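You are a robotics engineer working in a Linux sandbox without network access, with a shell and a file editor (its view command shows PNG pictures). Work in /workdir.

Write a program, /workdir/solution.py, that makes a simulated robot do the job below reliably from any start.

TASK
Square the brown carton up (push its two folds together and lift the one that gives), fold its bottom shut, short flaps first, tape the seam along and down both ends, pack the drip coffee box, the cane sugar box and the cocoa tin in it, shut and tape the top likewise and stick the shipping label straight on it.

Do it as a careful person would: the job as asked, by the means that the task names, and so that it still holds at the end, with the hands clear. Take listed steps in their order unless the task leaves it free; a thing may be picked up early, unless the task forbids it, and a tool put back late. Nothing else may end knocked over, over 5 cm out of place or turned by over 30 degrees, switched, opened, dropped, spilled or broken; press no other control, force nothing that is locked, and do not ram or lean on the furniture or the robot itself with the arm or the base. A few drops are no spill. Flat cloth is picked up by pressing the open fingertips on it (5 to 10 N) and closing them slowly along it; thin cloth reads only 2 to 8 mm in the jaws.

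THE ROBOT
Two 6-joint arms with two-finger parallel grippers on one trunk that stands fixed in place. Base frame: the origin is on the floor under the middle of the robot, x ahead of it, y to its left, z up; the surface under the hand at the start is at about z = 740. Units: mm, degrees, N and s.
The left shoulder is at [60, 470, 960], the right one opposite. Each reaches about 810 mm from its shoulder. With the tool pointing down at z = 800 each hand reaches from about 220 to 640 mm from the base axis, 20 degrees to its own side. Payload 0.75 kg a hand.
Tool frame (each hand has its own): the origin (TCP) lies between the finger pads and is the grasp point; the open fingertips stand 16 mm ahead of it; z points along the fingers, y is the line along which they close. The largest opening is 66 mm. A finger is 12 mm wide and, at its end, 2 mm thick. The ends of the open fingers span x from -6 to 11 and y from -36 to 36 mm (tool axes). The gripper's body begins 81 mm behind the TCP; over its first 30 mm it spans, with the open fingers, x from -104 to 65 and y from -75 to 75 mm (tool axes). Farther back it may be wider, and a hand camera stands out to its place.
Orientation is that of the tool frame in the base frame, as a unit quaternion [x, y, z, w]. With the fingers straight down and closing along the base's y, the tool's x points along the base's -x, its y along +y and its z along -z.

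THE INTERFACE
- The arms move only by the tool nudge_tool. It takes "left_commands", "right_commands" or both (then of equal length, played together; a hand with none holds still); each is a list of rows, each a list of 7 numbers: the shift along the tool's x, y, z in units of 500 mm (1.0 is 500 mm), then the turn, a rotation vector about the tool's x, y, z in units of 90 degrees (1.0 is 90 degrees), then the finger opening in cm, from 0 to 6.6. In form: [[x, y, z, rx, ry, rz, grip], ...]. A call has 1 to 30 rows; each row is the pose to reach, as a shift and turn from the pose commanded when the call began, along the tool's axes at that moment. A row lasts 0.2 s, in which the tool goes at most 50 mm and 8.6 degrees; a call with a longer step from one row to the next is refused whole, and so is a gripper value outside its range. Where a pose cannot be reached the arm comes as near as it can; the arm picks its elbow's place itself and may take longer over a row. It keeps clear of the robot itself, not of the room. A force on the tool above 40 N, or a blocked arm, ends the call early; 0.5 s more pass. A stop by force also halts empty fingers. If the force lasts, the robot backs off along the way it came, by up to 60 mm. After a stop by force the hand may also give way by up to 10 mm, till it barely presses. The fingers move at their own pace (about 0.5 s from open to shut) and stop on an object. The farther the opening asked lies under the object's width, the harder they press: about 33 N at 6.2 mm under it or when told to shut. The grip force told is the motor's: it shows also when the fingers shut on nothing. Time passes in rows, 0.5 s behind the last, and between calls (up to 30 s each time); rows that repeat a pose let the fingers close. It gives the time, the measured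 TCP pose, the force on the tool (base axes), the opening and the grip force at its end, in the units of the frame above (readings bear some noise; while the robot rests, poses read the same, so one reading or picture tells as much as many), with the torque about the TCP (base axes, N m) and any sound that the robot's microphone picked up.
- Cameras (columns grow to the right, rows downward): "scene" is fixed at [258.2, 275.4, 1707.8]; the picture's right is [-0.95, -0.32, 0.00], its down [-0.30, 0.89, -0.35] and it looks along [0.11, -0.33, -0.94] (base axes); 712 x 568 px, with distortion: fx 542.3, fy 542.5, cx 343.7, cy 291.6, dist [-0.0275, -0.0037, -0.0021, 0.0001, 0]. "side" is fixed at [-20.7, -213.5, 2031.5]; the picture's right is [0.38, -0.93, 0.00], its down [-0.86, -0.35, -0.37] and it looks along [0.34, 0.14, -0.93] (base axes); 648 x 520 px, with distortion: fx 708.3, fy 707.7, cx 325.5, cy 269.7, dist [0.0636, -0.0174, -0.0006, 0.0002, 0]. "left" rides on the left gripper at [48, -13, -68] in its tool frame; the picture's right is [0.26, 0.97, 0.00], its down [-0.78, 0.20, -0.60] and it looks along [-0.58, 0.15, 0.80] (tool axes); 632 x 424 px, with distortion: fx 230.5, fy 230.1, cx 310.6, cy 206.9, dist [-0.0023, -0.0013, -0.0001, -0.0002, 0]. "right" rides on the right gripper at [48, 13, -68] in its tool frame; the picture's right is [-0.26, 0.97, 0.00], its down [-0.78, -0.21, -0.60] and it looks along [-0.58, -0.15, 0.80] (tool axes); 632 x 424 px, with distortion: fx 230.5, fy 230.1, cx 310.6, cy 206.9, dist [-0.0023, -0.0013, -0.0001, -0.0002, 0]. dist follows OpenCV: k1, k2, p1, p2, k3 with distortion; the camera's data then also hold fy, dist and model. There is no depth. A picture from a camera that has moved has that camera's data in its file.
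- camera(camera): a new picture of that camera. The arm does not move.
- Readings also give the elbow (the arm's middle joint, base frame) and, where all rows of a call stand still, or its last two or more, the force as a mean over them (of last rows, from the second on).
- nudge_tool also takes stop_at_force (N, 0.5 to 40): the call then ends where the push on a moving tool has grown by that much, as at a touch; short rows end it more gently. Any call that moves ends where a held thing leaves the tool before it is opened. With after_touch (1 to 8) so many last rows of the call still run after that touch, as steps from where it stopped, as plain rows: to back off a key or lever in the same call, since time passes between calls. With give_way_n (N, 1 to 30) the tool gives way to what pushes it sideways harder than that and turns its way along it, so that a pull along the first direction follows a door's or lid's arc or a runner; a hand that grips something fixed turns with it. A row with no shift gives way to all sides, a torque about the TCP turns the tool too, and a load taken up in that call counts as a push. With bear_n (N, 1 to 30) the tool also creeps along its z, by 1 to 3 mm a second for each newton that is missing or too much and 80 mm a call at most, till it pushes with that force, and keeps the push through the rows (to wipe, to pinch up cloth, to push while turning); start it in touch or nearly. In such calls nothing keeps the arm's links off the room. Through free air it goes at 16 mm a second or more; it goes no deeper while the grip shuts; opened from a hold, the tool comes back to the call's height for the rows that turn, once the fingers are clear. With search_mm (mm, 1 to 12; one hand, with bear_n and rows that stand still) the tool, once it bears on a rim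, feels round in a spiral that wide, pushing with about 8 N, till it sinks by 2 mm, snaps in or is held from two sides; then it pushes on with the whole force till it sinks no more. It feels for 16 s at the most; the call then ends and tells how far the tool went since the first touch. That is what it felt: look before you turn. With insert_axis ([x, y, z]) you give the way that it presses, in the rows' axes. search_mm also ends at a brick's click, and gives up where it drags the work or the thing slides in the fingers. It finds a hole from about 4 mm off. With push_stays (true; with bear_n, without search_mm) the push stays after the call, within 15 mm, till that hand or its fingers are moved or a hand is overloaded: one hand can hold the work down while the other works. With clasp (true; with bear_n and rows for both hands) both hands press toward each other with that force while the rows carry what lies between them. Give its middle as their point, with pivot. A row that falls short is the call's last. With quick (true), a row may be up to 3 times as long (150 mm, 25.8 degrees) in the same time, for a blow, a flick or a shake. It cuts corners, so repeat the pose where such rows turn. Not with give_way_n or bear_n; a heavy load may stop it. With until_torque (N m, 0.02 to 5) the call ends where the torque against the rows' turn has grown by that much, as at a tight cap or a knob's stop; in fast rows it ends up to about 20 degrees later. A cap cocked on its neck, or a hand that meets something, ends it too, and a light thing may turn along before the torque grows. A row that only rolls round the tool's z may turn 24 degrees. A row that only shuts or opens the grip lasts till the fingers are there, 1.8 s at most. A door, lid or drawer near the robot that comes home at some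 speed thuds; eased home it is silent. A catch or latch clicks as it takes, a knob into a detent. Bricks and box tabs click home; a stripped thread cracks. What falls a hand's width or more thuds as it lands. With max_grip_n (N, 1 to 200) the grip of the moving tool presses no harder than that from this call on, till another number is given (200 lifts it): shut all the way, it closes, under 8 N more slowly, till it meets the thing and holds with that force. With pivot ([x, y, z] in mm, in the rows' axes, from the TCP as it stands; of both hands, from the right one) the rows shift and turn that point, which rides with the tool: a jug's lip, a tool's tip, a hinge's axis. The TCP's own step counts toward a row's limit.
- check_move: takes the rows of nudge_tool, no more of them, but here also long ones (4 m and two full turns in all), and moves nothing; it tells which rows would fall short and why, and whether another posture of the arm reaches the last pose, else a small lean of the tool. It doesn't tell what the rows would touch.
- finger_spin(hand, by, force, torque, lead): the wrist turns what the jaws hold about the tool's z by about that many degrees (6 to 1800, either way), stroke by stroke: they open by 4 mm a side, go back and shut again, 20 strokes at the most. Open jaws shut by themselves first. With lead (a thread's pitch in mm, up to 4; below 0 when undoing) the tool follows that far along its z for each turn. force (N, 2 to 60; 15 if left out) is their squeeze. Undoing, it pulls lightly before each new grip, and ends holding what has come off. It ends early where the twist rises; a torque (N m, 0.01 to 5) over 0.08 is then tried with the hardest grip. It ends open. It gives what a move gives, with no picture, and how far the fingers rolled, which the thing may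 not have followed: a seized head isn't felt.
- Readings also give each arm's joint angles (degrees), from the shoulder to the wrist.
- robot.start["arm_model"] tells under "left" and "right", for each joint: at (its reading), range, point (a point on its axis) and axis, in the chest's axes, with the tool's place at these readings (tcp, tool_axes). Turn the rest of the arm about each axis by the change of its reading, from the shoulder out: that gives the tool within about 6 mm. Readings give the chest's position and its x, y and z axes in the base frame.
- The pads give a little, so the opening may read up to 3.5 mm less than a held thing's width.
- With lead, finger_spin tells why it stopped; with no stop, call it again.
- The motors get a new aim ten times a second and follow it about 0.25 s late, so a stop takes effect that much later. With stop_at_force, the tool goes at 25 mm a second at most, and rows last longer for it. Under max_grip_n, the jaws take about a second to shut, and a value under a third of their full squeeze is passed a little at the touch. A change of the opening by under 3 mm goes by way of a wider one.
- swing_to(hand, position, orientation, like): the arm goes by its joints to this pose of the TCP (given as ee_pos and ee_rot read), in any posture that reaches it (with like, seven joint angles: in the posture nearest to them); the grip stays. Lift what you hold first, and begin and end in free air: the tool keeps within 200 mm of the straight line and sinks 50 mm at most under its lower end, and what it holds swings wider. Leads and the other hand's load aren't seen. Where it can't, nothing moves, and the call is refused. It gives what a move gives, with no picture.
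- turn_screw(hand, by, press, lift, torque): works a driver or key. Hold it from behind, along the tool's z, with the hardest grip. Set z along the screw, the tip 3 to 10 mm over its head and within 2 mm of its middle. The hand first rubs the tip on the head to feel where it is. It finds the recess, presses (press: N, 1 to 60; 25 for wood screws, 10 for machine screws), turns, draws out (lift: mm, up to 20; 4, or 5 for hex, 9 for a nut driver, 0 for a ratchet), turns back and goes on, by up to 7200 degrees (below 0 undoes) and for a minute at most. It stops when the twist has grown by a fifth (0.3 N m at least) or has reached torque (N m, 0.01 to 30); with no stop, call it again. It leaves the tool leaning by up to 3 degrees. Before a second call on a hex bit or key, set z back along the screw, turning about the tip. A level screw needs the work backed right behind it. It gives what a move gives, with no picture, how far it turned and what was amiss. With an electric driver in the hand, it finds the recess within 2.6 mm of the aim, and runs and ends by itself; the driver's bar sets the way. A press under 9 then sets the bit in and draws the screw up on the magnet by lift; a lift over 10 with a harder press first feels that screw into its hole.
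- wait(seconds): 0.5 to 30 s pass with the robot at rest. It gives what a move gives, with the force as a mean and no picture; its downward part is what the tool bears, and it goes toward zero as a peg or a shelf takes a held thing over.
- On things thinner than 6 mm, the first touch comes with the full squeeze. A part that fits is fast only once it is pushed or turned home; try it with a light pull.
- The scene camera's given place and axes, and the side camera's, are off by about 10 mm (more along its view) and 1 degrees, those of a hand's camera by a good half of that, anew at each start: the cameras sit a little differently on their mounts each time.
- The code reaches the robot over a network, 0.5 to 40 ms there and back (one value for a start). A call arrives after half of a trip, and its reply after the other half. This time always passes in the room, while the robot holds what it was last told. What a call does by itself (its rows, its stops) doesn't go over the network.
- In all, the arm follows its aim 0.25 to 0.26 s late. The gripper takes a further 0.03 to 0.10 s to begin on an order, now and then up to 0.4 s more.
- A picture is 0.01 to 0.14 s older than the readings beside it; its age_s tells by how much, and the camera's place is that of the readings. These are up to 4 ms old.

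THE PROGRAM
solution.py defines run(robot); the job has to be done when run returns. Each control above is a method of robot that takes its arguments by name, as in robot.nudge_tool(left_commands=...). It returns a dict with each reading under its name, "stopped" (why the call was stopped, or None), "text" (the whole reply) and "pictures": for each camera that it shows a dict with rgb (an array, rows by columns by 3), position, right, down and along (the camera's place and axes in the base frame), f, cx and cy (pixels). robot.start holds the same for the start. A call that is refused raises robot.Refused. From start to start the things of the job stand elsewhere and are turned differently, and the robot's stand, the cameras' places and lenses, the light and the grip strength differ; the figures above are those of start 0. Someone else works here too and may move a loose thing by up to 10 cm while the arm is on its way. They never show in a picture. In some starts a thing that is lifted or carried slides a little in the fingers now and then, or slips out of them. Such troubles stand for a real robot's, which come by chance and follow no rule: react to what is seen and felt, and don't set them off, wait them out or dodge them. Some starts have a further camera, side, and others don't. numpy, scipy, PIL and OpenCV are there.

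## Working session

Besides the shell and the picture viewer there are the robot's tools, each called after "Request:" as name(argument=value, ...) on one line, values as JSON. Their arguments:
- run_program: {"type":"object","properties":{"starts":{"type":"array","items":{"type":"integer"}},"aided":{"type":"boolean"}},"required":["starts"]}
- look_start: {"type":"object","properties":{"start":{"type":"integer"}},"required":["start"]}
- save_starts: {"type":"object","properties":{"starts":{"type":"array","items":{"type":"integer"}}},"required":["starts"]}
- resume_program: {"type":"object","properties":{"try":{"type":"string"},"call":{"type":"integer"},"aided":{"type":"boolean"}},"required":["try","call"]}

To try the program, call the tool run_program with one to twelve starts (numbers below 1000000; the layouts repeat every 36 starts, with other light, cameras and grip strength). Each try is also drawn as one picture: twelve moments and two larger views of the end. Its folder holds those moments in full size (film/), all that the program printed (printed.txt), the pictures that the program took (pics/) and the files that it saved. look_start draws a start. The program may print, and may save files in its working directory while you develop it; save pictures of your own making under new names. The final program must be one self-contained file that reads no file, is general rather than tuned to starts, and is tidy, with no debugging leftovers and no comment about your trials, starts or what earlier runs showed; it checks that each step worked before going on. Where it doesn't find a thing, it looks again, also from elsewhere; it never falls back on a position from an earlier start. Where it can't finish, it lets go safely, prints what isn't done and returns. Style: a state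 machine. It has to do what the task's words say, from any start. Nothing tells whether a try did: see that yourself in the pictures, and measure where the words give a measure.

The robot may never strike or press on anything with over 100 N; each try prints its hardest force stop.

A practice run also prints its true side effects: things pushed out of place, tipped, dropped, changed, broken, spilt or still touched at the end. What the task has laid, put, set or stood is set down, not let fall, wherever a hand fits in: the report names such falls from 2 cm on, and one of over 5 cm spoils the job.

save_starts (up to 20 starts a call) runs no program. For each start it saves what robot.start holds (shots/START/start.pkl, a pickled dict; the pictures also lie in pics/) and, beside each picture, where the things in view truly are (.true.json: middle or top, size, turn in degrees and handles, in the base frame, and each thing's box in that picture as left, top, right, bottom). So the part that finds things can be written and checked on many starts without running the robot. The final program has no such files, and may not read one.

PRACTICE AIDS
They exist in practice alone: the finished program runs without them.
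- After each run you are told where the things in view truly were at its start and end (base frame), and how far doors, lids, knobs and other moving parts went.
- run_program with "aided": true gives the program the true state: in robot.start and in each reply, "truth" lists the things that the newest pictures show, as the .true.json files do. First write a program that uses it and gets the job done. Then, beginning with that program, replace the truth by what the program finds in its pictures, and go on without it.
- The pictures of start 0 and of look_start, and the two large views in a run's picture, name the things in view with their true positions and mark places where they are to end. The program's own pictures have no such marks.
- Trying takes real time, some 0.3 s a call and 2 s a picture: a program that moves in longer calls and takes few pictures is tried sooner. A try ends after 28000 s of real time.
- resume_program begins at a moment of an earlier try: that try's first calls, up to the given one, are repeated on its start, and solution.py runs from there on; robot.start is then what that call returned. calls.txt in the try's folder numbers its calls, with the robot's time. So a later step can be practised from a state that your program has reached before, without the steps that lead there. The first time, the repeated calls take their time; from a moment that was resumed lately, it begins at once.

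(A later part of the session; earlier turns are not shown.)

```bash
cd /workdir; cat src/c_vision.py src/d_shapes.py src/e_eyes.py
```

```text
# ------------------------------------------------------------------------------------------------ vision

# Colours in the plane of log(R/G), log(B/G): the range of hue and the least strength.
COLOURS = {"card": (-70, -38, 0.2), "yellow": (-100, -69, 0.3), "red": (-24, 20, 0.25),
           "teal": (160, 203, 0.2)}
CAMERA_SLACK = vec(1.5, 1.5, 1.5, .2, .2, .2)
LOOSE_CAMERA_SLACK = vec(10, 10, 10, 2, 2, 2)
MOUNT_SPREAD = vec(5, 5, 5, .4, .4, .4)
ARM_SPREAD = vec(.7, .7, .5, 1.6, 1.3, 2.2, .4, .4, .4, .2, .2, .2)   # joint offsets, and what is left of the mount

# colour: what it is seen by; hulls(x): its convex parts for the unknowns x (place, heading and maybe more);
# spread: how far each unknown may be from the guess; period: the turn after which it looks the same.
Shape = namedtuple("Shape", "colour hulls spread period")
Sighting = namedtuple("Sighting", "shape x quality nudges")


class Picture:
    """An undistorted picture, split into brightness, hue and colour strength, with its camera's pose."""

    def __init__(self, shot, p, R, slack):
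        self.p, self.R, self.slack = p, R, slack
        self.focal, self.centre = vec(shot["f"], shot.get("fy", shot["f"])), vec(shot["cx"], shot["cy"])
        lens = np.array([[self.focal[0], 0, self.centre[0]], [0, self.focal[1], self.centre[1]], [0, 0, 1]])
        rgb = cv2.undistort(np.asarray(shot["rgb"]), lens, vec(*shot.get("dist", [0] * 5)))
        self.rgb = cv2.GaussianBlur(rgb.astype("f4"), (0, 0), 0.7) + 4
        self.value = self.rgb.max(2)
        chroma = np.log(self.rgb[..., ::2] / self.rgb[..., 1:2])
        grey = (self.value > 80) & (self.value < 250) & (np.linalg.norm(chroma - (-.04, .01), axis=2) < .2)
        self.grey = np.median(self.value[grey]) if grey.sum() > 500 else 160
        if grey.sum() > 500:
            chroma -= np.median(chroma[grey], axis=0)
        self.hue = np.degrees(np.arctan2(chroma[..., 1], chroma[..., 0]))
        self.strength = np.hypot(chroma[..., 0], chroma[..., 1])
        self.plain = (self.value > .5 * self.grey) & (self.strength < .2)
        self.found = {}

    def remounted(self, tool_axes, mount):
        self.p, self.R = self.p + tool_axes @ mount[:3], turn(tool_axes @ mount[3:]) @ self.R
        return self

    def project(self, points, nudge=None):
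        """Pixels of points; nudge shifts and turns the camera."""
        p, R = (self.p, self.R) if nudge is None else (self.p + nudge[:3], turn(nudge[3:]) @ self.R)
        local = (points - p) @ R
        return local[:, :2] / np.maximum(local[:, 2:], 15) * self.focal + self.centre

    def on_plane(self, pixel, z):
        ray = self.R @ vec(*((pixel - self.centre) / self.focal), 1)
        return self.p + ray * (z - self.p[2]) / min(ray[2], -0.05)

    def sample(self, mask, points, nudge=None):
        """The mask's values at points; those outside the picture read False."""
        column, row = self.project(points, nudge).round().astype(int).T
        inside = (row >= 0) & (row < mask.shape[0]) & (column >= 0) & (column < mask.shape[1])
        return inside & mask[row * inside, column * inside].astype(bool)

    def mask(self, colour):
        if colour in ("light", "white"):
            return self.plain & (self.value > min(248, self.grey * (.8 if colour == "light" else 1.15)))
        low, high, least = COLOURS[colour]
        return ((self.hue - low) % 360 < high - low) & (self.strength > least) & (self.value > 28)

    def blobs(self, colour):
        """The outer contours of a colour's patches, the largest first."""
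        if colour not in self.found:
            mask = cv2.morphologyEx(self.mask(colour).astype("u1"), cv2.MORPH_CLOSE, np.ones((3, 3), "u1"))
            contours, nesting = cv2.findContours(mask, cv2.RETR_CCOMP, cv2.CHAIN_APPROX_NONE)
            outer = [c[:, 0] for k, c in enumerate(contours) if nesting[0, k, 3] < 0 and cv2.contourArea(c) > 60]
            self.found[colour] = sorted(outer, key=cv2.contourArea, reverse=True)
        return self.found[colour]

    def filled(self, polygons):
        image = np.zeros(self.value.shape, "u1")
        for polygon in polygons:
            cv2.fillPoly(image, [np.clip(polygon, -9999, 9999).round().astype("i4")], 1)
        return image.astype(bool)

    def silhouette(self, hulls, nudge=None):
        return [cv2.convexHull(self.project(hull, nudge).astype("f4"))[:, 0] for hull in hulls]

    def edges(self, blobs, colour, convex):
        """Sub-pixel points on the blobs' contours, and whether each is sure to be the thing's own edge."""
        points = np.vstack(blobs).astype(float)
        tangents = np.vstack([np.roll(blob, 3, 0) - np.roll(blob, -3, 0) for blob in blobs])
        keep = (points > 3).all(1) & (points < vec(*self.value.shape[::-1]) - 4).all(1) & tangents.any(1)
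        if convex:
            keep &= edge_distance(points, [points])[0] > -1.5
        keep = np.flatnonzero(keep)
        keep = keep[::max(1, len(keep) // 250)]
        if not len(keep):
            return np.zeros((0, 2)), np.zeros(0, bool)
        normals = tangents[keep, ::-1] * (1, -1) / np.linalg.norm(tangents[keep], axis=1)[:, None]
        offsets = np.arange(-3, 4.1, 0.5)
        probes = (points[keep, None] + normals[:, None] * offsets[:, None]).astype("f4")
        profile = cv2.remap(self.rgb, probes[..., 0], probes[..., 1], cv2.INTER_LINEAR, None, cv2.BORDER_REPLICATE)
        beyond = profile[:, -1]
        change = beyond - profile[:, 0]
        share = ((beyond[:, None] - profile) * change[:, None]).sum(2) / np.maximum((change ** 2).sum(1), 1)[:, None]
        depth = offsets[0] - 0.25 + 0.5 * np.clip(share, 0, 1).sum(1)
        column, row = np.clip(probes[:, -1].round().astype(int), 0, np.array(self.value.shape[::-1]) - 1).T
        sharp = np.ptp(np.log(beyond / profile[:, 0]), axis=1) > 0.12      # not a colour that fades into a highlight
        own = self.plain[row, column] & sharp | (colour in ("light", "white"))
        return points[keep] + normals * depth[:, None], own


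def edge_distance(points, corner_sets):
    """Signed distances of points from a union of convex hulls, with the two corners and the normal of the edge
    that each belongs to (the corners are numbered through all the sets)."""
    best, first = np.full(len(points), np.inf), 0
    ends, normals = np.zeros((len(points), 2), int), np.zeros((len(points), 2))
    for corners in corner_sets:
        ring = cv2.convexHull(corners.astype("f4"), returnPoints=False)[:, 0]
        pairs = np.column_stack([ring, np.roll(ring, -1)])
        sides = corners[pairs[:, 1]] - corners[ring]
        outward = sides[:, ::-1] * (1, -1) / np.maximum(np.hypot(*sides.T), 1e-6)[:, None]
        distances = points @ outward.T - (corners[ring] * outward).sum(1)
        side, distance = distances.argmax(1), distances.max(1)
        nearer = distance < best
        best[nearer], ends[nearer], normals[nearer] = distance[nearer], first + pairs[side[nearer]], outward[side[nearer]]
        first += len(corners)
    return best, ends, normals


def blobs_on(picture, shape, x):
    """The patches of the shape's colour that touch its silhouette; of a convex shape only those mostly within it."""
    hulls = shape.hulls(x)
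    expected = picture.filled(picture.silhouette(hulls))
    return [blob for blob in picture.blobs(shape.colour)
            if (picture.filled([blob]) & expected).sum() > (.3 if len(hulls) == 1 else .1) * cv2.contourArea(blob)]


def fit(shape, guess, pictures, camera_covariance=None):
    """Adjust a shape's unknowns, and slightly the cameras' poses, till its outline lies on the patches' edges."""
    count, n = len(pictures), len(guess)
    sizes = [len(hull) for hull in shape.hulls(guess)]
    if camera_covariance is None:
        camera_covariance = np.diag(np.concatenate([picture.slack for picture in pictures]) ** 2)
    prior = np.diag(np.r_[shape.spread ** -2.0, np.zeros(6 * count)])
    prior[n:, n:] = np.linalg.inv(camera_covariance)
    start = np.r_[guess, np.zeros(6 * count)]
    state, evidence = start.copy(), {}
    for sweep, scale in enumerate((20, 20, 14, 10, 7, 5, 4, 3, 2, 1.5, 1.2, 1, 1, 1)):
        corners = np.vstack(shape.hulls(state[:n]))
        varied = [np.vstack(shape.hulls(state[:n] + step)) for step in 0.1 * np.eye(n)]
        normal, gradient, agreeing = prior.copy(), prior @ (state - start), []
        for k, picture in enumerate(pictures):
            if sweep in (0, 5) and (blobs := blobs_on(picture, shape, state[:n])):
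                evidence[k] = picture.edges(blobs, shape.colour, len(sizes) == 1)
            if k not in evidence or len(evidence[k][0]) < 10:
                agreeing.append(0)
                continue
            points, own = evidence[k]
            columns = np.r_[:n, n + 6 * k:n + 6 * k + 6]
            nudge = state[columns[n:]]
            pixels = picture.project(corners, nudge)
            slopes = (np.array([picture.project(c, nudge) for c in varied]
                               + [picture.project(corners, nudge + step) for step in 0.1 * np.eye(6)]) - pixels) / 0.1
            error, ends, normals = edge_distance(points, np.split(pixels, np.cumsum(sizes)[:-1]))
            sides = pixels[ends[:, 1]] - pixels[ends[:, 0]]
            t = np.clip(((points - pixels[ends[:, 0]]) * sides).sum(1) / ((sides ** 2).sum(1) + 1e-9), 0, 1)[:, None]
            jacobian = -((slopes[:, ends[:, 0]] * (1 - t) + slopes[:, ends[:, 1]] * t) * normals).sum(2).T
            counts = own | (error > -max(1.5, scale / 3))
            weights = counts / (scale ** 2 + error ** 2) / 2
            normal[np.ix_(columns, columns)] += jacobian.T @ (jacobian * weights[:, None])
            gradient[columns] += jacobian.T @ (error * weights)
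            agreeing.append((abs(error) < 2).sum() / max(counts.sum(), 20))
        state -= np.linalg.solve(normal, gradient)
    nudges = state[n:].reshape(count, 6)
    quality = min(min(agreement, coverage(picture, shape, state[:n], nudge))
                  for picture, nudge, agreement in zip(pictures, nudges, agreeing))
    return Sighting(shape, state[:n], quality, nudges)


def best_of(sightings):
    return max(sightings, key=lambda sighting: sighting.quality)


def coverage(picture, shape, x, nudge):
    """The share of a silhouette that has the shape's colour; what is dark or coloured otherwise may hide some."""
    polygons = picture.silhouette(shape.hulls(x), nudge)
    expected, blobs = picture.filled(polygons), blobs_on(picture, shape, x)
    if len(polygons) == 1 and blobs:
        blobs = [cv2.convexHull(np.vstack(blobs))[:, 0]]
    seen = picture.filled(blobs)
    whole = max(expected.sum(), cv2.contourArea(polygons[0]), 1)
    shown = (expected & seen).sum()
    return min(shown / max((expected & (seen | picture.plain)).sum(), 1), 1.6 * shown / whole)


def find(shape, expected, pictures, within, check=None):
    """The best sighting of a shape within some distance of where it is expected: there, or at a patch of its colour."""
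    def guesses():
        yield expected
        hulls, picture = shape.hulls(expected), pictures[0]
        middle = hulls[0].mean(0)
        for blob in picture.blobs(shape.colour)[:12]:
            shift = (picture.on_plane((blob.min(0) + blob.max(0)) / 2, middle[2]) - middle)[:2]
            guess = np.r_[expected[:2] + shift, expected[2:]]
            main, whole = map(cv2.contourArea, picture.silhouette([hulls[0] + vec(*shift, 0),
                                                                   np.vstack(hulls) + vec(*shift, 0)]))
            if norm(shift) < within + 60 and .15 * main < cv2.contourArea(blob) < 2.2 * whole:
                for extra in range(0, shape.period, 45):
                    yield guess + extra * np.eye(len(guess))[2]

    best = Sighting(shape, expected, 0, None)
    for guess in guesses():
        sighting = fit(shape, guess, pictures)
        if (sighting.quality > best.quality and norm(sighting.x[:2] - expected[:2]) < within
                and (check is None or check(sighting.x, pictures[0]))):
            best = sighting
        if best.quality > 0.88:
            break
    best.x[2] = expected[2] + wrap(best.x[2] - expected[2], shape.period)
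    return best


# ------------------------------------------------------------------------------------------------ shapes

# The carton: half its length and width to the middle of the walls and to their outside; from its middle to the
# creases of the short and the long flaps; a flap's length; the height of its middle on its flaps and on its bottom.
HALF_LENGTH, HALF_WIDTH, OUTER_LENGTH, OUTER_WIDTH = 106.8, 76.7, 108.5, 78.5
SHORT_CREASE, LONG_CREASE, FLAP = 46.5, 50.3, 76.5
ON_FLAPS, ON_BOTTOM = TABLE + 126.5, TABLE + 52.5
LABEL_HEIGHT = TABLE + 75

Good = namedtuple("Good", "colour size")
COFFEE, SUGAR, TIN = "drip coffee box", "cane sugar box", "cocoa tin"
GOODS = {COFFEE: Good("teal", (105, 52, 42)), SUGAR: Good("yellow", (108, 42, 30)), TIN: Good("red", (54, 54, 40))}


def cuboid(*ranges):
    return np.array(list(itertools.product(*ranges)), float)


def cylinder(x, y, radius, heights):
    return np.array([(x + radius * c, y + radius * s, z) for c, s in map(cos_sin, range(0, 360, 18)) for z in heights])


def rigid(colour, parts, z, period):
    return Shape(colour, lambda x: [Frame(*x, z).place(part) for part in parts], vec(100, 100, 60), period)


FLAT_CARTON = rigid("card", [
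    cuboid((-181, 181), (-50, 50), (.5, 10)),
    cuboid((-177, -33), (-123, 123), (5, 10)), cuboid((-27, 177), (-126.5, 126.5), (8, 12)),
    cuboid((-177, 27), (-126.5, 126.5), (0, 4)), cuboid((33, 177), (-123, 123), (2, 6))], TABLE, 180)
LABEL = [cuboid((-50, 50), (-32, 32), (0,))]

# The tape gun, from its roller: x runs from the handle to the roller, z along the roller.
GUN_HANDLE = vec(-230.5, 33.2, 0)
GUN_RED = [cuboid((-64.5, 64.5), (-10.3, 10.3), (-14, 14)) + GUN_HANDLE, cylinder(-106, 60, 38, (25.3,))]
GUN_HEIGHT = TABLE + 29
LYING_GUN = rigid("red", [part - GUN_HANDLE for part in GUN_RED], GUN_HEIGHT, 360)


def lying_tube(x):
    """The opened carton on its front wall: place and heading of that wall, and the angle of the short walls."""
    co, si = cos_sin(x[3])
    ring = [(u * (105 + 3.5 * si) + 150 * co * up, (4 + 153 * si) * up) for u in (-1, 1) for up in (0, 1)]
    return [Frame(*x[:3], TABLE).place(np.array([(u, v, z) for u, z in ring for v in (-125, 125)]))]


TUBE = Shape("card", lying_tube, vec(100, 100, 60, 30), 180)


def standing_carton(on_flaps):
    """The standing carton. Unknowns: place, heading, skew, and how far each upper flap leans in (short ones at -u
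    and +u, long ones at -v and +v); standing on its flaps, how far those lean in."""
    unit_flap = cuboid((-1, 1), (0, FLAP), (-1.75, 1.75))
    body = cuboid((-OUTER_LENGTH, OUTER_LENGTH), (-OUTER_WIDTH, OUTER_WIDTH), (-48.4 if on_flaps else -52.5, 48.4))
    creases = [(-X, HALF_LENGTH, SHORT_CREASE, 72), (X, HALF_LENGTH, SHORT_CREASE, 72),
               (-Y, HALF_WIDTH, LONG_CREASE, 102), (Y, HALF_WIDTH, LONG_CREASE, 102)]

    def hulls(x):
        parts = [body]
        for k, angle in enumerate(x[4:]):
            out, distance, height, half = creases[k % 4]
            up, (co, si) = (Z if k < 4 else -Z), cos_sin(angle)
            axes = np.array([half * (LEVEL - abs(out)), up * co - out * si, out * co + up * si])
            parts.append(out * distance + up * height + unit_flap @ axes)
        frame = Frame(*x[:3], ON_FLAPS if on_flaps else ON_BOTTOM)
        frame.v = toward(x[2] + 90 + x[3])
        return [frame.place(part) for part in parts]

    return Shape("card", hulls, np.r_[100, 100, 60, 4, [25] * 4, [2] * 4 * on_flaps], 180)


def good_shape(name, size, floor=TABLE):
    length, width, height = size
    if name != TIN:
        hull = cuboid((-length / 2, length / 2), (-width / 2, width / 2), (0, height))
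    elif length == width:
        hull = cylinder(0, 0, width / 2, (0, height))
    else:
        hull = cylinder(0, height / 2, height / 2, (-width / 2, width / 2))[:, [0, 2, 1]]
    return rigid(GOODS[name].colour, [hull], floor, 1 if length == width else 180)


# Where the tape is to lie, from the middle of the carton's top: up the +u end, along the seam and down the other end.
TAPE_SPOTS = np.array([(OUTER_LENGTH, 0, z) for z in (-40, -25, -12)] + [(u, 0, 0) for u in np.linspace(95, -95, 9)]
                      + [(-OUTER_LENGTH, 0, z) for z in (-12, -25, -40)])
TAPE_CONTRAST = 0.075


def tape_contrast(picture, top, nudge):
    """How much each of the tape's spots differs from the card to both sides of it; -1 where it is not in view."""
    normals = np.where(TAPE_SPOTS[:, 2:] < 0, np.sign(TAPE_SPOTS[:, :1]) * top.u, Z)
    rays = picture.p - top.place(TAPE_SPOTS)
    seen = (rays * normals).sum(1) > 0.22 * np.linalg.norm(rays, axis=1)
    card = picture.mask("card")
    colours = []
    for v in (-46, -11, 11, 46):
        points = top.place(TAPE_SPOTS + v * Y)
        pixels = picture.project(points, nudge).astype("f4")[None]
        colours.append(np.log(cv2.remap(picture.rgb, pixels, None, cv2.INTER_LINEAR)[0] + 1))
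        seen &= picture.sample(card if abs(v) > 20 else picture.value > 40, points, nudge)
    change = (colours[1] + colours[2] - colours[0] - colours[3]) / 2
    return np.where(seen, np.linalg.norm(change - 0.6 * change.mean(1, keepdims=True), axis=1), -1)


def on_feeder(x, picture):
    """Whether the dark top of the feeder shows on three sides of a label."""
    around = np.array([(u, v, 0) for u in (-10, 10, 30, 50, 70) for v in (-45, 45)] + [(70, 0, 0), (70, 20, 0), (70, -20, 0)])
    ahead = Frame(x[0], x[1], wrap(x[2], 180), LABEL_HEIGHT)
    return picture.sample(picture.value < .75 * picture.grey, ahead.place(around)).mean() > .8


def held_gun(hand, grip, spread):
    """The gun's handle and hub in the hand. Unknowns: how far the gun has slid along and across the fingers, and how
    far it has turned about their closing line and about the tool's axis."""
    def hulls(x):
        p, R = shifted_grip(grip, x)
        return [hand.p + (part - p) @ R @ hand.R.T for part in GUN_RED]

    return Shape("red", hulls, spread, 360)


def shifted_grip(grip, x):
    p, R = grip
    return p + R @ vec(x[0], 0, x[1]), R @ turn(vec(0, x[2], x[3]))


# ----------------------------------------------------------------------------------------------- looking

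# A view: the hand's heading from the arm's own plane, its pitch and its roll.
VIEWS = [(0, 72, 0), (28, 55, 0), (-28, 58, 0), (0, 90, 0), (35, 80, 0), (-15, 42, 0)]
SEAM_VIEWS = [((0, 58, 0), (55, 58, 0)), ((-22, 45, 0), (72, 48, 0)), ((22, 68, 0), (40, 42, 0))]   # left, right
CALIBRATION_VIEWS = [(0, 75, 0), (35, 45, 55), (-10, 30, 0), (-35, 50, -60), (10, 90, -140), (25, 75, 110)]


# The edges of an open finger in the hand camera's view: where each begins, its way, and the steps along it.
FINGER_EDGES = [((-0.9, 32.5, 15.7), (-.36, .1, -1), range(3, 56, 4)), ((-0.9, 32.5, 15.7), (1, 0, 0), range(3, 8)),
                ((8.6, 34.8, 15.7), (.21, .42, -1), range(3, 43, 3))]


def camera_mount(picture, tool, brightest):
    """How a hand's camera sits on its mount, from where it shows the fingers: they are dark in every picture."""
    triples = np.array([[np.add(start, np.multiply(way, step)), np.add(start, np.multiply(way, step + 1)), (3, 38, 0)]
                        for start, way, steps in FINGER_EDGES for step in steps])
    points, ahead, within = (tool.p + np.vstack([triples, triples * (1, -1, 1)]) @ tool.R.T).transpose(1, 0, 2)
    nudge, prior = np.zeros(6), np.diag(MOUNT_SPREAD ** -2)
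    for reach in (32, 24, 16, 12, 8, 4, 3, 3):
        pixels = picture.project(points, nudge)
        normals = (picture.project(ahead, nudge) - pixels)[:, ::-1] * (1, -1)
        normals *= (np.sign(((pixels - picture.project(within, nudge)) * normals).sum(1)) / np.hypot(*normals.T))[:, None]
        offsets = np.arange(-reach, reach, 0.25)
        probes = (pixels[:, None] + normals[:, None] * offsets[:, None]).astype("f4")
        profile = cv2.remap(brightest, probes[..., 0], probes[..., 1], cv2.INTER_LINEAR, None, cv2.BORDER_REPLICATE)
        rise = (profile[:, 6:] - profile[:, :-6]) * (profile[:, :-6] < 100)
        error = offsets[rise.argmax(1) + 3]
        jacobian = np.array([((picture.project(points, nudge + step) - pixels) * normals).sum(1) / 0.1
                             for step in 0.1 * np.eye(6)]).T
        weighted = jacobian.T * (rise.max(1) > 10) / ((reach / 5) ** 2 + error ** 2)
        nudge += np.linalg.solve(weighted @ jacobian + prior, weighted @ error - prior @ nudge)
    if np.median(abs(error)) > 0.8:
        raise Setback("the fingers were not made out")
    return (nudge.reshape(2, 3) @ tool.R).ravel()


class Eyes:
    """Takes pictures, calibrates the arms by them and finds things."""

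    def __init__(self, hands):
        self.hands = hands
        self.slack, self.scene_mount = LOOSE_CAMERA_SLACK, np.zeros(6)
        self.cells = cuboid(range(200, 700, 10), range(0, 500, 10), (TABLE,))
        self.bare = np.zeros(len(self.cells), bool)

    def shoot(self, camera):
        shot = self.hands.robot.camera(camera=camera)["pictures"][camera]
        left, _, right = np.linalg.svd(np.column_stack([shot["right"], shot["down"], shot["along"]]))
        return shot, vec(*shot["position"]), left @ right

    def overview(self):
        return Picture(*self.shoot("scene"), self.slack).remounted(np.eye(3), self.scene_mount)

    def snap(self, arm):
        """A picture from a hand's camera, where it now is; it also adds to the map of the bare table."""
        self.hands.wait(0.5)
        shot, p, R = self.shoot(arm.name)
        picture = Picture(shot, *self.hands.corrected(arm, p, R), self.slack)
        picture.remounted(self.hands.where(arm).R, arm.mount)
        if self.slack is CAMERA_SLACK:
            self.bare |= picture.sample(picture.plain & (picture.strength < .08), self.cells)
        return picture

    def viewpoint(self, arm, target, distance, view):
        """A posture from which the camera sees the target clear of the fingers, as near to the view as may be."""
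        swing, pitch, roll = view
        for lower, farther in itertools.product((0, 12, 24, 36), (1, .85, 1.2)):
            R = pitched(heading_of(target - arm.shoulder) + swing * arm.sign, pitch - lower, roll * arm.sign)
            camera = target - R @ unit(vec(-.26, -.06 * arm.sign, .96)) * distance * farther
            pose = Pose(camera - R @ vec(48, 13 * arm.sign, -68), R, OPEN, NONE)
            for q in sorted(arm.postures(pose), key=lambda q: abs(q[3])):
                if ((q > LOWEST + 8).all() and (q < HIGHEST - 8).all() and abs(q[3]) < 125
                        and arm.spare_reach(pose) > 12 and self.hands.clearance(arm, q) > 35):
                    return q
        return None

    def look(self, arm, target, distance, view):
        q = self.viewpoint(arm, target, distance, view)
        if q is None:
            return None
        if abs(q - arm.q).max() > 0.5:
            self.hands.travel(arm, q)
        if arm.goal.grip < OPEN:
            self.hands.grip(arm, OPEN)
        return self.snap(arm)

    def locate(self, what, seek, target, distance, arms, enough=0.8):
        """Look from view after view till seek(pictures) gives a good sighting. The first views aim at the target,
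        later ones at what was glimpsed or around it, and the fixed cameras help with where to aim."""
        best = Sighting(None, None, 0, None)
        for k, view in enumerate(VIEWS):
            if k == 2 and best.quality < 0.4:
                fixed = [name for name in self.hands.robot.start["pictures"] if name not in ("left", "right")]
                glimpses = [seek([Picture(*self.shoot(name), LOOSE_CAMERA_SLACK)]) for name in fixed]
                best = best_of([best, *(glimpse._replace(quality=min(glimpse.quality, .45)) for glimpse in glimpses)])
            aim = vec(*best.x[:2], target[2]) if best.quality > 0.3 else target + (k > 1) * 110 * toward(90 * k)
            pictures = [picture for arm in arms if (picture := self.look(arm, aim, distance, view))]
            if pictures:
                best = best_of([best, seek(pictures)])
            if best.quality > max(enough - 0.06 * k, 0.55):
                return best
        raise Setback(f"the {what} was not found")

    def calibrate(self, flat):
        """Find both cameras' mounts from the fingers, then the joints' offsets from many views of the flat carton."""
        hands, pictures, effects, mounts = self.hands, [], [], []
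        for index, arm in enumerate(hands.arms):
            own = []
            for view in CALIBRATION_VIEWS:
                picture = self.look(arm, vec(*flat[:2], TABLE), 360, view)
                if picture and fit(FLAT_CARTON, flat, [picture]).quality > 0.35:
                    _, R, axes, points = arm.chain(arm.q)
                    joints = np.vstack([np.radians(np.cross(axes, picture.p - points)).T, axes.T])
                    effects.append(np.kron(np.eye(2)[index], np.hstack([joints, np.kron(np.eye(2), R)])))
                    own.append((picture, hands.where(arm)))
            hands.rest(arm)
            if len(own) < 4:
                raise Setback("the flat carton was seen too seldom")
            mounts.append(camera_mount(*own[0], np.max([picture.value for picture, _ in own], axis=0)))
            pictures += [picture.remounted(tool.R, mounts[-1]) for picture, tool in own]
        effect, spread = np.vstack(effects), np.diag(np.tile(ARM_SPREAD, 2) ** 2)
        slack = np.tile(CAMERA_SLACK, len(pictures))
        covariance = effect @ spread @ effect.T + np.diag(slack ** 2)
        sighting = fit(FLAT_CARTON, flat, pictures, covariance)
        errors = spread @ effect.T @ np.linalg.solve(covariance, sighting.nudges.ravel())
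        unexplained = (sighting.nudges.ravel() - effect @ errors) / slack
        if sighting.quality < 0.3 or unexplained.std() > 1.3:
            raise Setback("the views of the flat carton disagree")
        for arm, mount, error in zip(hands.arms, mounts, errors.reshape(2, 12)):
            arm.zero, arm.mount, arm.q = error[:6], mount + error[6:], arm.q + error[:6]
            arm.goal = arm.pose_at(arm.q, arm.goal.grip)
        self.scene_mount = fit(FLAT_CARTON._replace(spread=vec(.1, .1, .1)), sighting.x, [self.overview()]).nudges[0]
        self.slack = CAMERA_SLACK
        return sighting.x
```

```bash
cd /workdir; cat src/g_taping.py src/h_goods.py
```

```text
# ------------------------------------------------------------------------------------------------ taping

GUN_GRIP = (vec(-192, 33.2, -3), pitched(0, 90, 180))   # the TCP's pose in the gun's frame
GUN_MASS_CENTRE, GUN_WEIGHT = vec(-130, 45, 0), 3.5
ROLLER = 12.0
END_WALL = OUTER_LENGTH + ROLLER
DOWN_THE_END = -48


def with_gun(roller, axes, grip, push=NONE):
    return Pose(roller + axes @ grip[0], axes @ grip[1], 0, push)


def bear_gun(arm, grip):
    arm.tip = -grip[1].T @ grip[0]
    arm.load = grip[1].T @ (GUN_MASS_CENTRE - grip[0]), GUN_WEIGHT


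def gun_lift(gun, twist, x):
    """The hand's way from where it grips the lying gun, askew by twist: it turns the gun on the table, rolls it up
    over its back edge, so that its weight does not twist it in the fingers, and lifts it."""
    grip = (GUN_GRIP[0] - 7 * Z, GUN_GRIP[1])
    across, edge = turn(90 * Z), vec(-106, 114, -29)
    pivot = vec(x, -470, GUN_HEIGHT) + across @ (edge - grip[0] * LEVEL)
    first = with_gun(gun.at(z=GUN_HEIGHT), turn(gun.heading * Z), grip)
    path = [first._replace(R=turn(twist * Z) @ first.R)]
    for roll in np.linspace(0, 72, 13):
        axes = across @ turn(-roll * X)
        path.append(with_gun(pivot - axes @ edge + (2 + roll / 30) * Z, axes, grip))
    return path + [path[-1].shifted(vec(10, 0, 60)), Pose(vec(520, -470, 1060), pitched(0, 0), 0, NONE)]


def measure_grip(eyes, grip, spread):
    """How far the gun sits otherwise in the right hand than grip has it."""
    hands = eyes.hands
    picture = eyes.snap(hands.right)
    picture.slack = picture.slack / 4
    sighting = fit(held_gun(hands.where(hands.right), grip, spread), np.zeros(4), [picture])
    return sighting.x * (sighting.quality > 0.15)


class TapeRun:
    """One strip of tape: up the carton's +u end, along the seam and down the other end, feeling for the edges and
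    listening for the tape as it comes off the roll.

    A key gives the roller's goal in the seam's plane: how far along, how high over the top, the gun's lean, and the
    push along and down. The leans are such that the pushes do not pry the fingers open."""

    def __init__(self, eyes, box, grip, bare):
        self.eyes, self.hands, self.arm, self.box, self.grip = eyes, eyes.hands, eyes.hands.right, box, grip
        self.along, self.top = -box.u, box.at(z=5.5)
        self.bare = bare          # which of the TAPE_SPOTS have no tape yet
        self.first_gap = self.hands.gap(self.arm)
        self.prying = -1          # which way the push pries the fingers open
        self.offset = NONE        # where the roller was felt to be, less where the readings have it
        self.heard_at = -math.inf
        self.detours = [-12, 12, 0, -24, 24]
        self.aside, self.trim, self.key = 0.0, 0.0, (-END_WALL - 5, 65, 145, 0, 0)

    def held(self):
        """The grip, turned by as much as the fingers are pried open."""
        wider = max(0, self.hands.gap(self.arm) - self.first_gap - 0.1)
        pry = self.prying * (3 * wider + min(2.5, 5 * max(0, wider - 0.15)))
        return self.grip[0], turn(pry * Z) @ self.grip[1]

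    def look(self):
        self.grip = shifted_grip(self.grip, measure_grip(self.eyes, self.held(), vec(2, 2, 6, 2)) * (0, 1, 1, 0))

    def pose(self, key):
        along, height, lean, push, press = key
        co, si = cos_sin(lean)
        x, y = -self.along * co - Z * si, Z * co - self.along * si
        roller = self.top - self.offset + self.along * along + Z * height + self.box.v * (self.aside - self.trim)
        return with_gun(roller, np.column_stack([x, y, np.cross(x, y)]), self.held(), push * self.along - press * Z)

    @property
    def place(self):
        d = self.hands.tip(self.arm) + self.offset - self.top
        return vec(d @ self.along, d[2])

    def go(self, *keys, step=10):
        """Move through keys; returns what was heard on the way."""
        before = len(self.hands.sounds)
        route = between([self.key, *keys], lambda d: max(2, norm(d[:2]) / step, abs(d[2]) / 4))
        bear_gun(self.arm, self.held())
        self.hands.move(right=[self.pose(key) for key in route], step=max(step, 24))
        self.key = keys[-1]
        bear_gun(self.arm, self.held())
        self.trim = np.clip(0.7 * self.trim + 0.3 * self.hands.lag(self.arm) @ self.box.v, -10, 10)
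        if "rip" in self.hands.sounds[before:]:
            self.heard_at = self.key[0]
        return self.hands.sounds[before:]

    def felt(self, axis, value):
        """Take it that the roller is at this value of an axis; returns how far off it seemed."""
        miss = self.place[axis] - value
        self.offset = self.offset - (self.along, Z)[axis] * miss
        return miss

    def settle(self, axis, key):
        for _ in range(8):
            self.go(key)
            if abs(self.felt(axis, key[axis])) < 2:
                return
        raise Setback("the roller did not find the carton")

    def roll_to_edge(self, axis, sense, keys, expected):
        """Roll on till the surface falls away, and take the roller's place from that edge."""
        before = 0
        for key in keys:
            self.go(key)
            fell = max(0, sense * self.felt(axis, key[axis]))
            if key[1 - axis] > expected and (fell > 3.5 or fell + before > 5):
                fell += before
                break
            before = fell if fell > 1.2 else 0
        else:
            raise Setback("the roller did not find the carton's edge")
        past = math.sqrt(ROLLER ** 2 - max(0, ROLLER - fell) ** 2)
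        self.felt(axis, keys[0][axis] + sense * fell)
        self.felt(1 - axis, past + (OUTER_LENGTH if axis else 0))
        self.key = (*self.place, *self.key[2:])

    def on_end(self, height, away=0, push=0):
        lean = ramp(self.top[2] + height - TABLE, (50, 143), (105, 170))
        return -END_WALL - away, height, lean, push, -push / 6

    def on_top(self, along, up=0, press=5):
        return along, ROLLER + up, ramp(along, (-97, 98), (-83, 90), (-20, 90), (78, 38)), press / 10, press

    def up_the_end(self):
        self.go(self.key)
        for push in (4, 5.5):
            self.look()
            self.go(self.on_end(30, 35), self.on_end(-5, 35), self.on_end(DOWN_THE_END, 35), step=20)
            self.go(self.on_end(DOWN_THE_END, 12))
            self.settle(0, self.on_end(DOWN_THE_END, 0, 2.5))
            self.roll_to_edge(0, 1, [self.on_end(height, 0, push) for height in range(DOWN_THE_END, 40, 8)], -24)
            self.go((-114, 24, self.key[2], 0, 0))
            if self.heard_at > -math.inf or not self.bare[:3].any():
                break
        self.go((-108, 24, 140, 0, 0))
        self.look()
        self.land(-101)
        self.heard_at = -97

    def land(self, along):
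        self.go(self.on_top(along, 14, 0))
        self.go(self.on_top(along, 7, 0))
        self.settle(1, self.on_top(along, 0, 4.5))

    def step_on_top(self, along):
        """Roll a little way, and hop over what may stop the roller."""
        for _ in range(3):
            self.go(self.on_top(along))
            stuck = self.place[0]
            if stuck > along - 8:
                self.felt(1, ROLLER)
                return
            self.key = self.on_top(stuck)
            self.go(self.on_top(stuck, 12, 0), self.on_top(stuck + 16, 12, 0), self.on_top(stuck + 16))
        raise Setback("the roller is stuck")

    def roll_on_top(self, goal):
        """Roll to a place. Where no tape has come off for a stretch, go back and try again a little to one side."""
        while self.key[0] < goal:
            self.step_on_top(min(goal, self.key[0] + 20))
            here = self.key[0]
            if not self.bare[3:-3][abs(TAPE_SPOTS[3:-3, 0] + here) < 30].all():
                self.heard_at = here
            if here - self.heard_at > 32 and self.detours:
                self.go(self.on_top(here, 14, 0))
                self.aside = self.detours.pop(0)
                self.land(max(-101, self.heard_at - 20))

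    def along_the_seam(self):
        """Once the tape holds the flaps, the left hand makes way and pins the carton beside the seam."""
        def pin(u, v, z, pitch, heading=self.box.heading - 58, press=0):
            return left.pose(self.box.at(u, v, z), pitch, heading, grip=0, push=-press * Z)

        left = self.hands.left
        self.roll_on_top(-20)
        self.hands.move(left=left.pose(self.box.at(-55, 0, 40), 45), step=12)
        self.hands.move(left=[pin(-70, 90, 60, 58, None), pin(-60, 90, 60, 45), pin(0, 62, 25, 32)], step=30)
        self.hands.move(left=pin(0, 62, 9, 32, press=10), step=6)
        self.roll_on_top(78)
        self.roll_to_edge(1, -1, [self.on_top(along, 0, 4.5) for along in range(84, 150, 6)], 85)

    def down_the_end(self):
        """Roll down the far end, from just under its edge, and lean the gun till its blade cuts the tape."""
        def on_wall(height, push=4, lean=24):
            return END_WALL + 7 * (push == 0), height, lean, -push, 0

        def roll(*heights):
            for height in heights:
                self.go(on_wall(height, lean=24 + 6 * (height < -30)))
                self.felt(0, END_WALL)

        self.go(on_wall(8, 0, 38), on_wall(-4, 0))
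        self.look()
        self.prying, self.heard_at = 1, -math.inf
        for first, aside in ((-5, 0), (-1, -10), (1, 20)):
            self.aside += aside
            self.go(on_wall(first, 0))
            self.settle(0, on_wall(first - 3, 3))
            for _ in range(4):
                roll(first)
                if self.place[1] > first - 3:
                    break
            roll(-12, -20, -29, -38)
            if self.heard_at > -math.inf or not self.bare[-3:].any():
                break
            self.go(on_wall(-38, 0))
        roll(DOWN_THE_END, DOWN_THE_END - 6)
        for lean in range(36, 70, 6):
            if "snap" in self.go(on_wall(DOWN_THE_END - 6, lean=lean)):
                break

    def leave(self):
        """Back off the carton and fly the gun over it to the near end."""
        along, height, lean = self.key[:3]
        if abs(along) > OUTER_LENGTH:
            along = math.copysign(END_WALL + 40, along)
        self.go((along, height + 6, lean, 0, 0))
        self.go((along, 60, ramp(along, (-160, 120), (160, 70)), 0, 0), (-END_WALL - 50, 60, 120, 0, 0), step=24)


# ------------------------------------------------------------------------------------- goods and label

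# How a good is taken and put: the hand's pitch, its heading from a box's length or else from the arm's own plane,
# how far it may be askew to a box, how far from the middle it grips, how far along from the place it comes down,
# and how high it carries.
Way = namedtuple("Way", "pitch swing skew off_centre slant height")
GRIP_DEPTH = 14


def carry_path(arm, good, target, way):
    """The hand's poses to take a good from above and to set it down on the target frame."""
    def at(point, heading, grip, flatter=0):
        return arm.pose(point, way.pitch - flatter, heading, 0, grip)

    def high(point, heading, grip):
        return at(point * LEVEL + way.height * Z + hold, heading, grip, ramp(way.pitch, (55, 0), (70, 14)))

    width, hold = 2 * good.half[1], (good.top - TABLE - GRIP_DEPTH) * Z
    own = heading_of(good.origin - arm.shoulder)
    along = (own if good.half[0] == good.half[1] else good.heading) + way.swing
    taken, put = along + np.clip(wrap(own - along), -way.skew, way.skew), target.heading
    here = good.at(z=TABLE) + hold + way.off_centre * toward(along)
    there, over = target.at(way.off_centre) + hold, target.at(way.off_centre + way.slant) + hold
    wide, loose = min(OPEN, width + 20 + way.skew), width + 10
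    return [at(here + 120 * Z, taken, OPEN, 12), at(here + 40 * Z, taken, OPEN), at(here, taken, wide),
            at(here + 20 * Z, taken, 0), high(here, taken, 0), high(over, put, 0), at(over + 85 * Z, put, 0),
            at(over + 14 * Z, put, 0), at(there + 10 * Z, put, 0), at(there, put, 0),
            at(there + 18 * Z, put, loose), at(over + 85 * Z, put, loose), high(over, put, OPEN)]


def pick_up(hands, path, width):
    arm = hands.left
    hands.move(left=path[1].shifted(-16 * Z).opened(path[2].grip), rows=3)
    hands.move(left=path[2], step=8)
    if hands.lag(arm)[2] > 6:
        raise Setback("a finger has landed on the good")
    hands.grip(arm, 0, 5)
    if not width - 6 < hands.gap(arm) < width + 5:
        hands.grip(arm, OPEN)
        raise Setback("the good is not in the fingers")
    arm.holding = True
    hands.move(left=path[3:6], step=25)


def set_down(hands, path, width):
    arm = hands.left
    hands.move(left=path[5:7], step=25)
    hands.move(left=path[7:10], step=10)
    arm.holding = False
    if hands.gap(arm) < width - 8:
        raise Setback("the good has slipped out")
    hands.grip(arm, width + 10)
    hands.move(left=path[10:], step=20)


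LABEL_SIDE = 39   # from the seam to the label's middle


def lay_label(hands, label, top, arrived):
    """Peel the label off by its free end, lay it on the carton's top beside the seam and press it down all over."""
    left, right = hands.arms
    left.tip, right.tip = TIP, LOWER_EDGE

    def way(skew, roll):
        def pinch(point, heading, pitch, grip):
            R = turn(heading * Z) @ turn(pitch * Y) @ pitched(skew, 0, roll)
            return Pose(point - R @ TIP, R, grip, NONE)

        def at(u, z, grip):
            return pinch(label.at(u - 50, 0, LABEL_HEIGHT + z), label.heading, 20, grip)

        def over(u, z, grip=0):
            return pinch(top.at(u, LABEL_SIDE, z), top.heading, 25, grip)

        peeling = [at(-30, 90, 30), at(-25, 25, 30), at(-20, 0, 30), at(15, 0, 30),
                   at(14, 12, 0), at(8, 30, 0), at(-10, 60, 0), at(-40, 120, 0)]
        return [*peeling, over(-44, 90), over(-40, 35)], [over(-38, 12), over(-75, 12, 14), over(-120, 80, 30)]

    def fingers(u, z, press=0, grip=0):
        return right.pose(top.at(u, LABEL_SIDE, z), 62, top.heading + 90, 0, grip, -press * Z, LOWER_EDGE)

    ways = [way(skew, roll) for skew in (0, -20, -40, -60) for roll in (90, -90)]
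    hands.rest(right)
    path = hands.enter(left, [path for path, _ in ways], ("feeder",))
    laying = next(laying for other, laying in ways if other is path)
    arrived()
    hands.move(left=path[1:3], step=15)
    hands.move(left=path[3], step=8)
    hands.grip(left, 0, 5)
    hands.move(left=path[4:7], step=6)
    hands.move(left=path[7:9], step=15)
    waiting = fingers(90, 90).shifted(-80 * top.v)
    hands.enter(right, [[waiting, fingers(20, 1), fingers(-45, 1)]])
    hands.move(left=path[9], right=waiting, step=8)
    hands.move(left=laying[0], step=5)
    hands.move(right=fingers(20, 30), step=30)
    hands.move(right=fingers(20, 0, 6), step=5)
    hands.grip(left, 14)
    hands.move(left=laying[1], step=5)
    hands.move(left=laying[2])
    hands.move(right=fingers(20, 12))
    for u in (6, -8, -22, -34, -45, 32, 43):
        for v in (-18, 18):
            hands.move(right=[fingers(u, z, press).shifted(v * top.v) for z, press in ((12, 0), (2, 0), (0, 7), (0, 7))],
                       step=12)
            hands.move(right=fingers(u, 12).shifted(v * top.v))
    hands.move(right=waiting)
```

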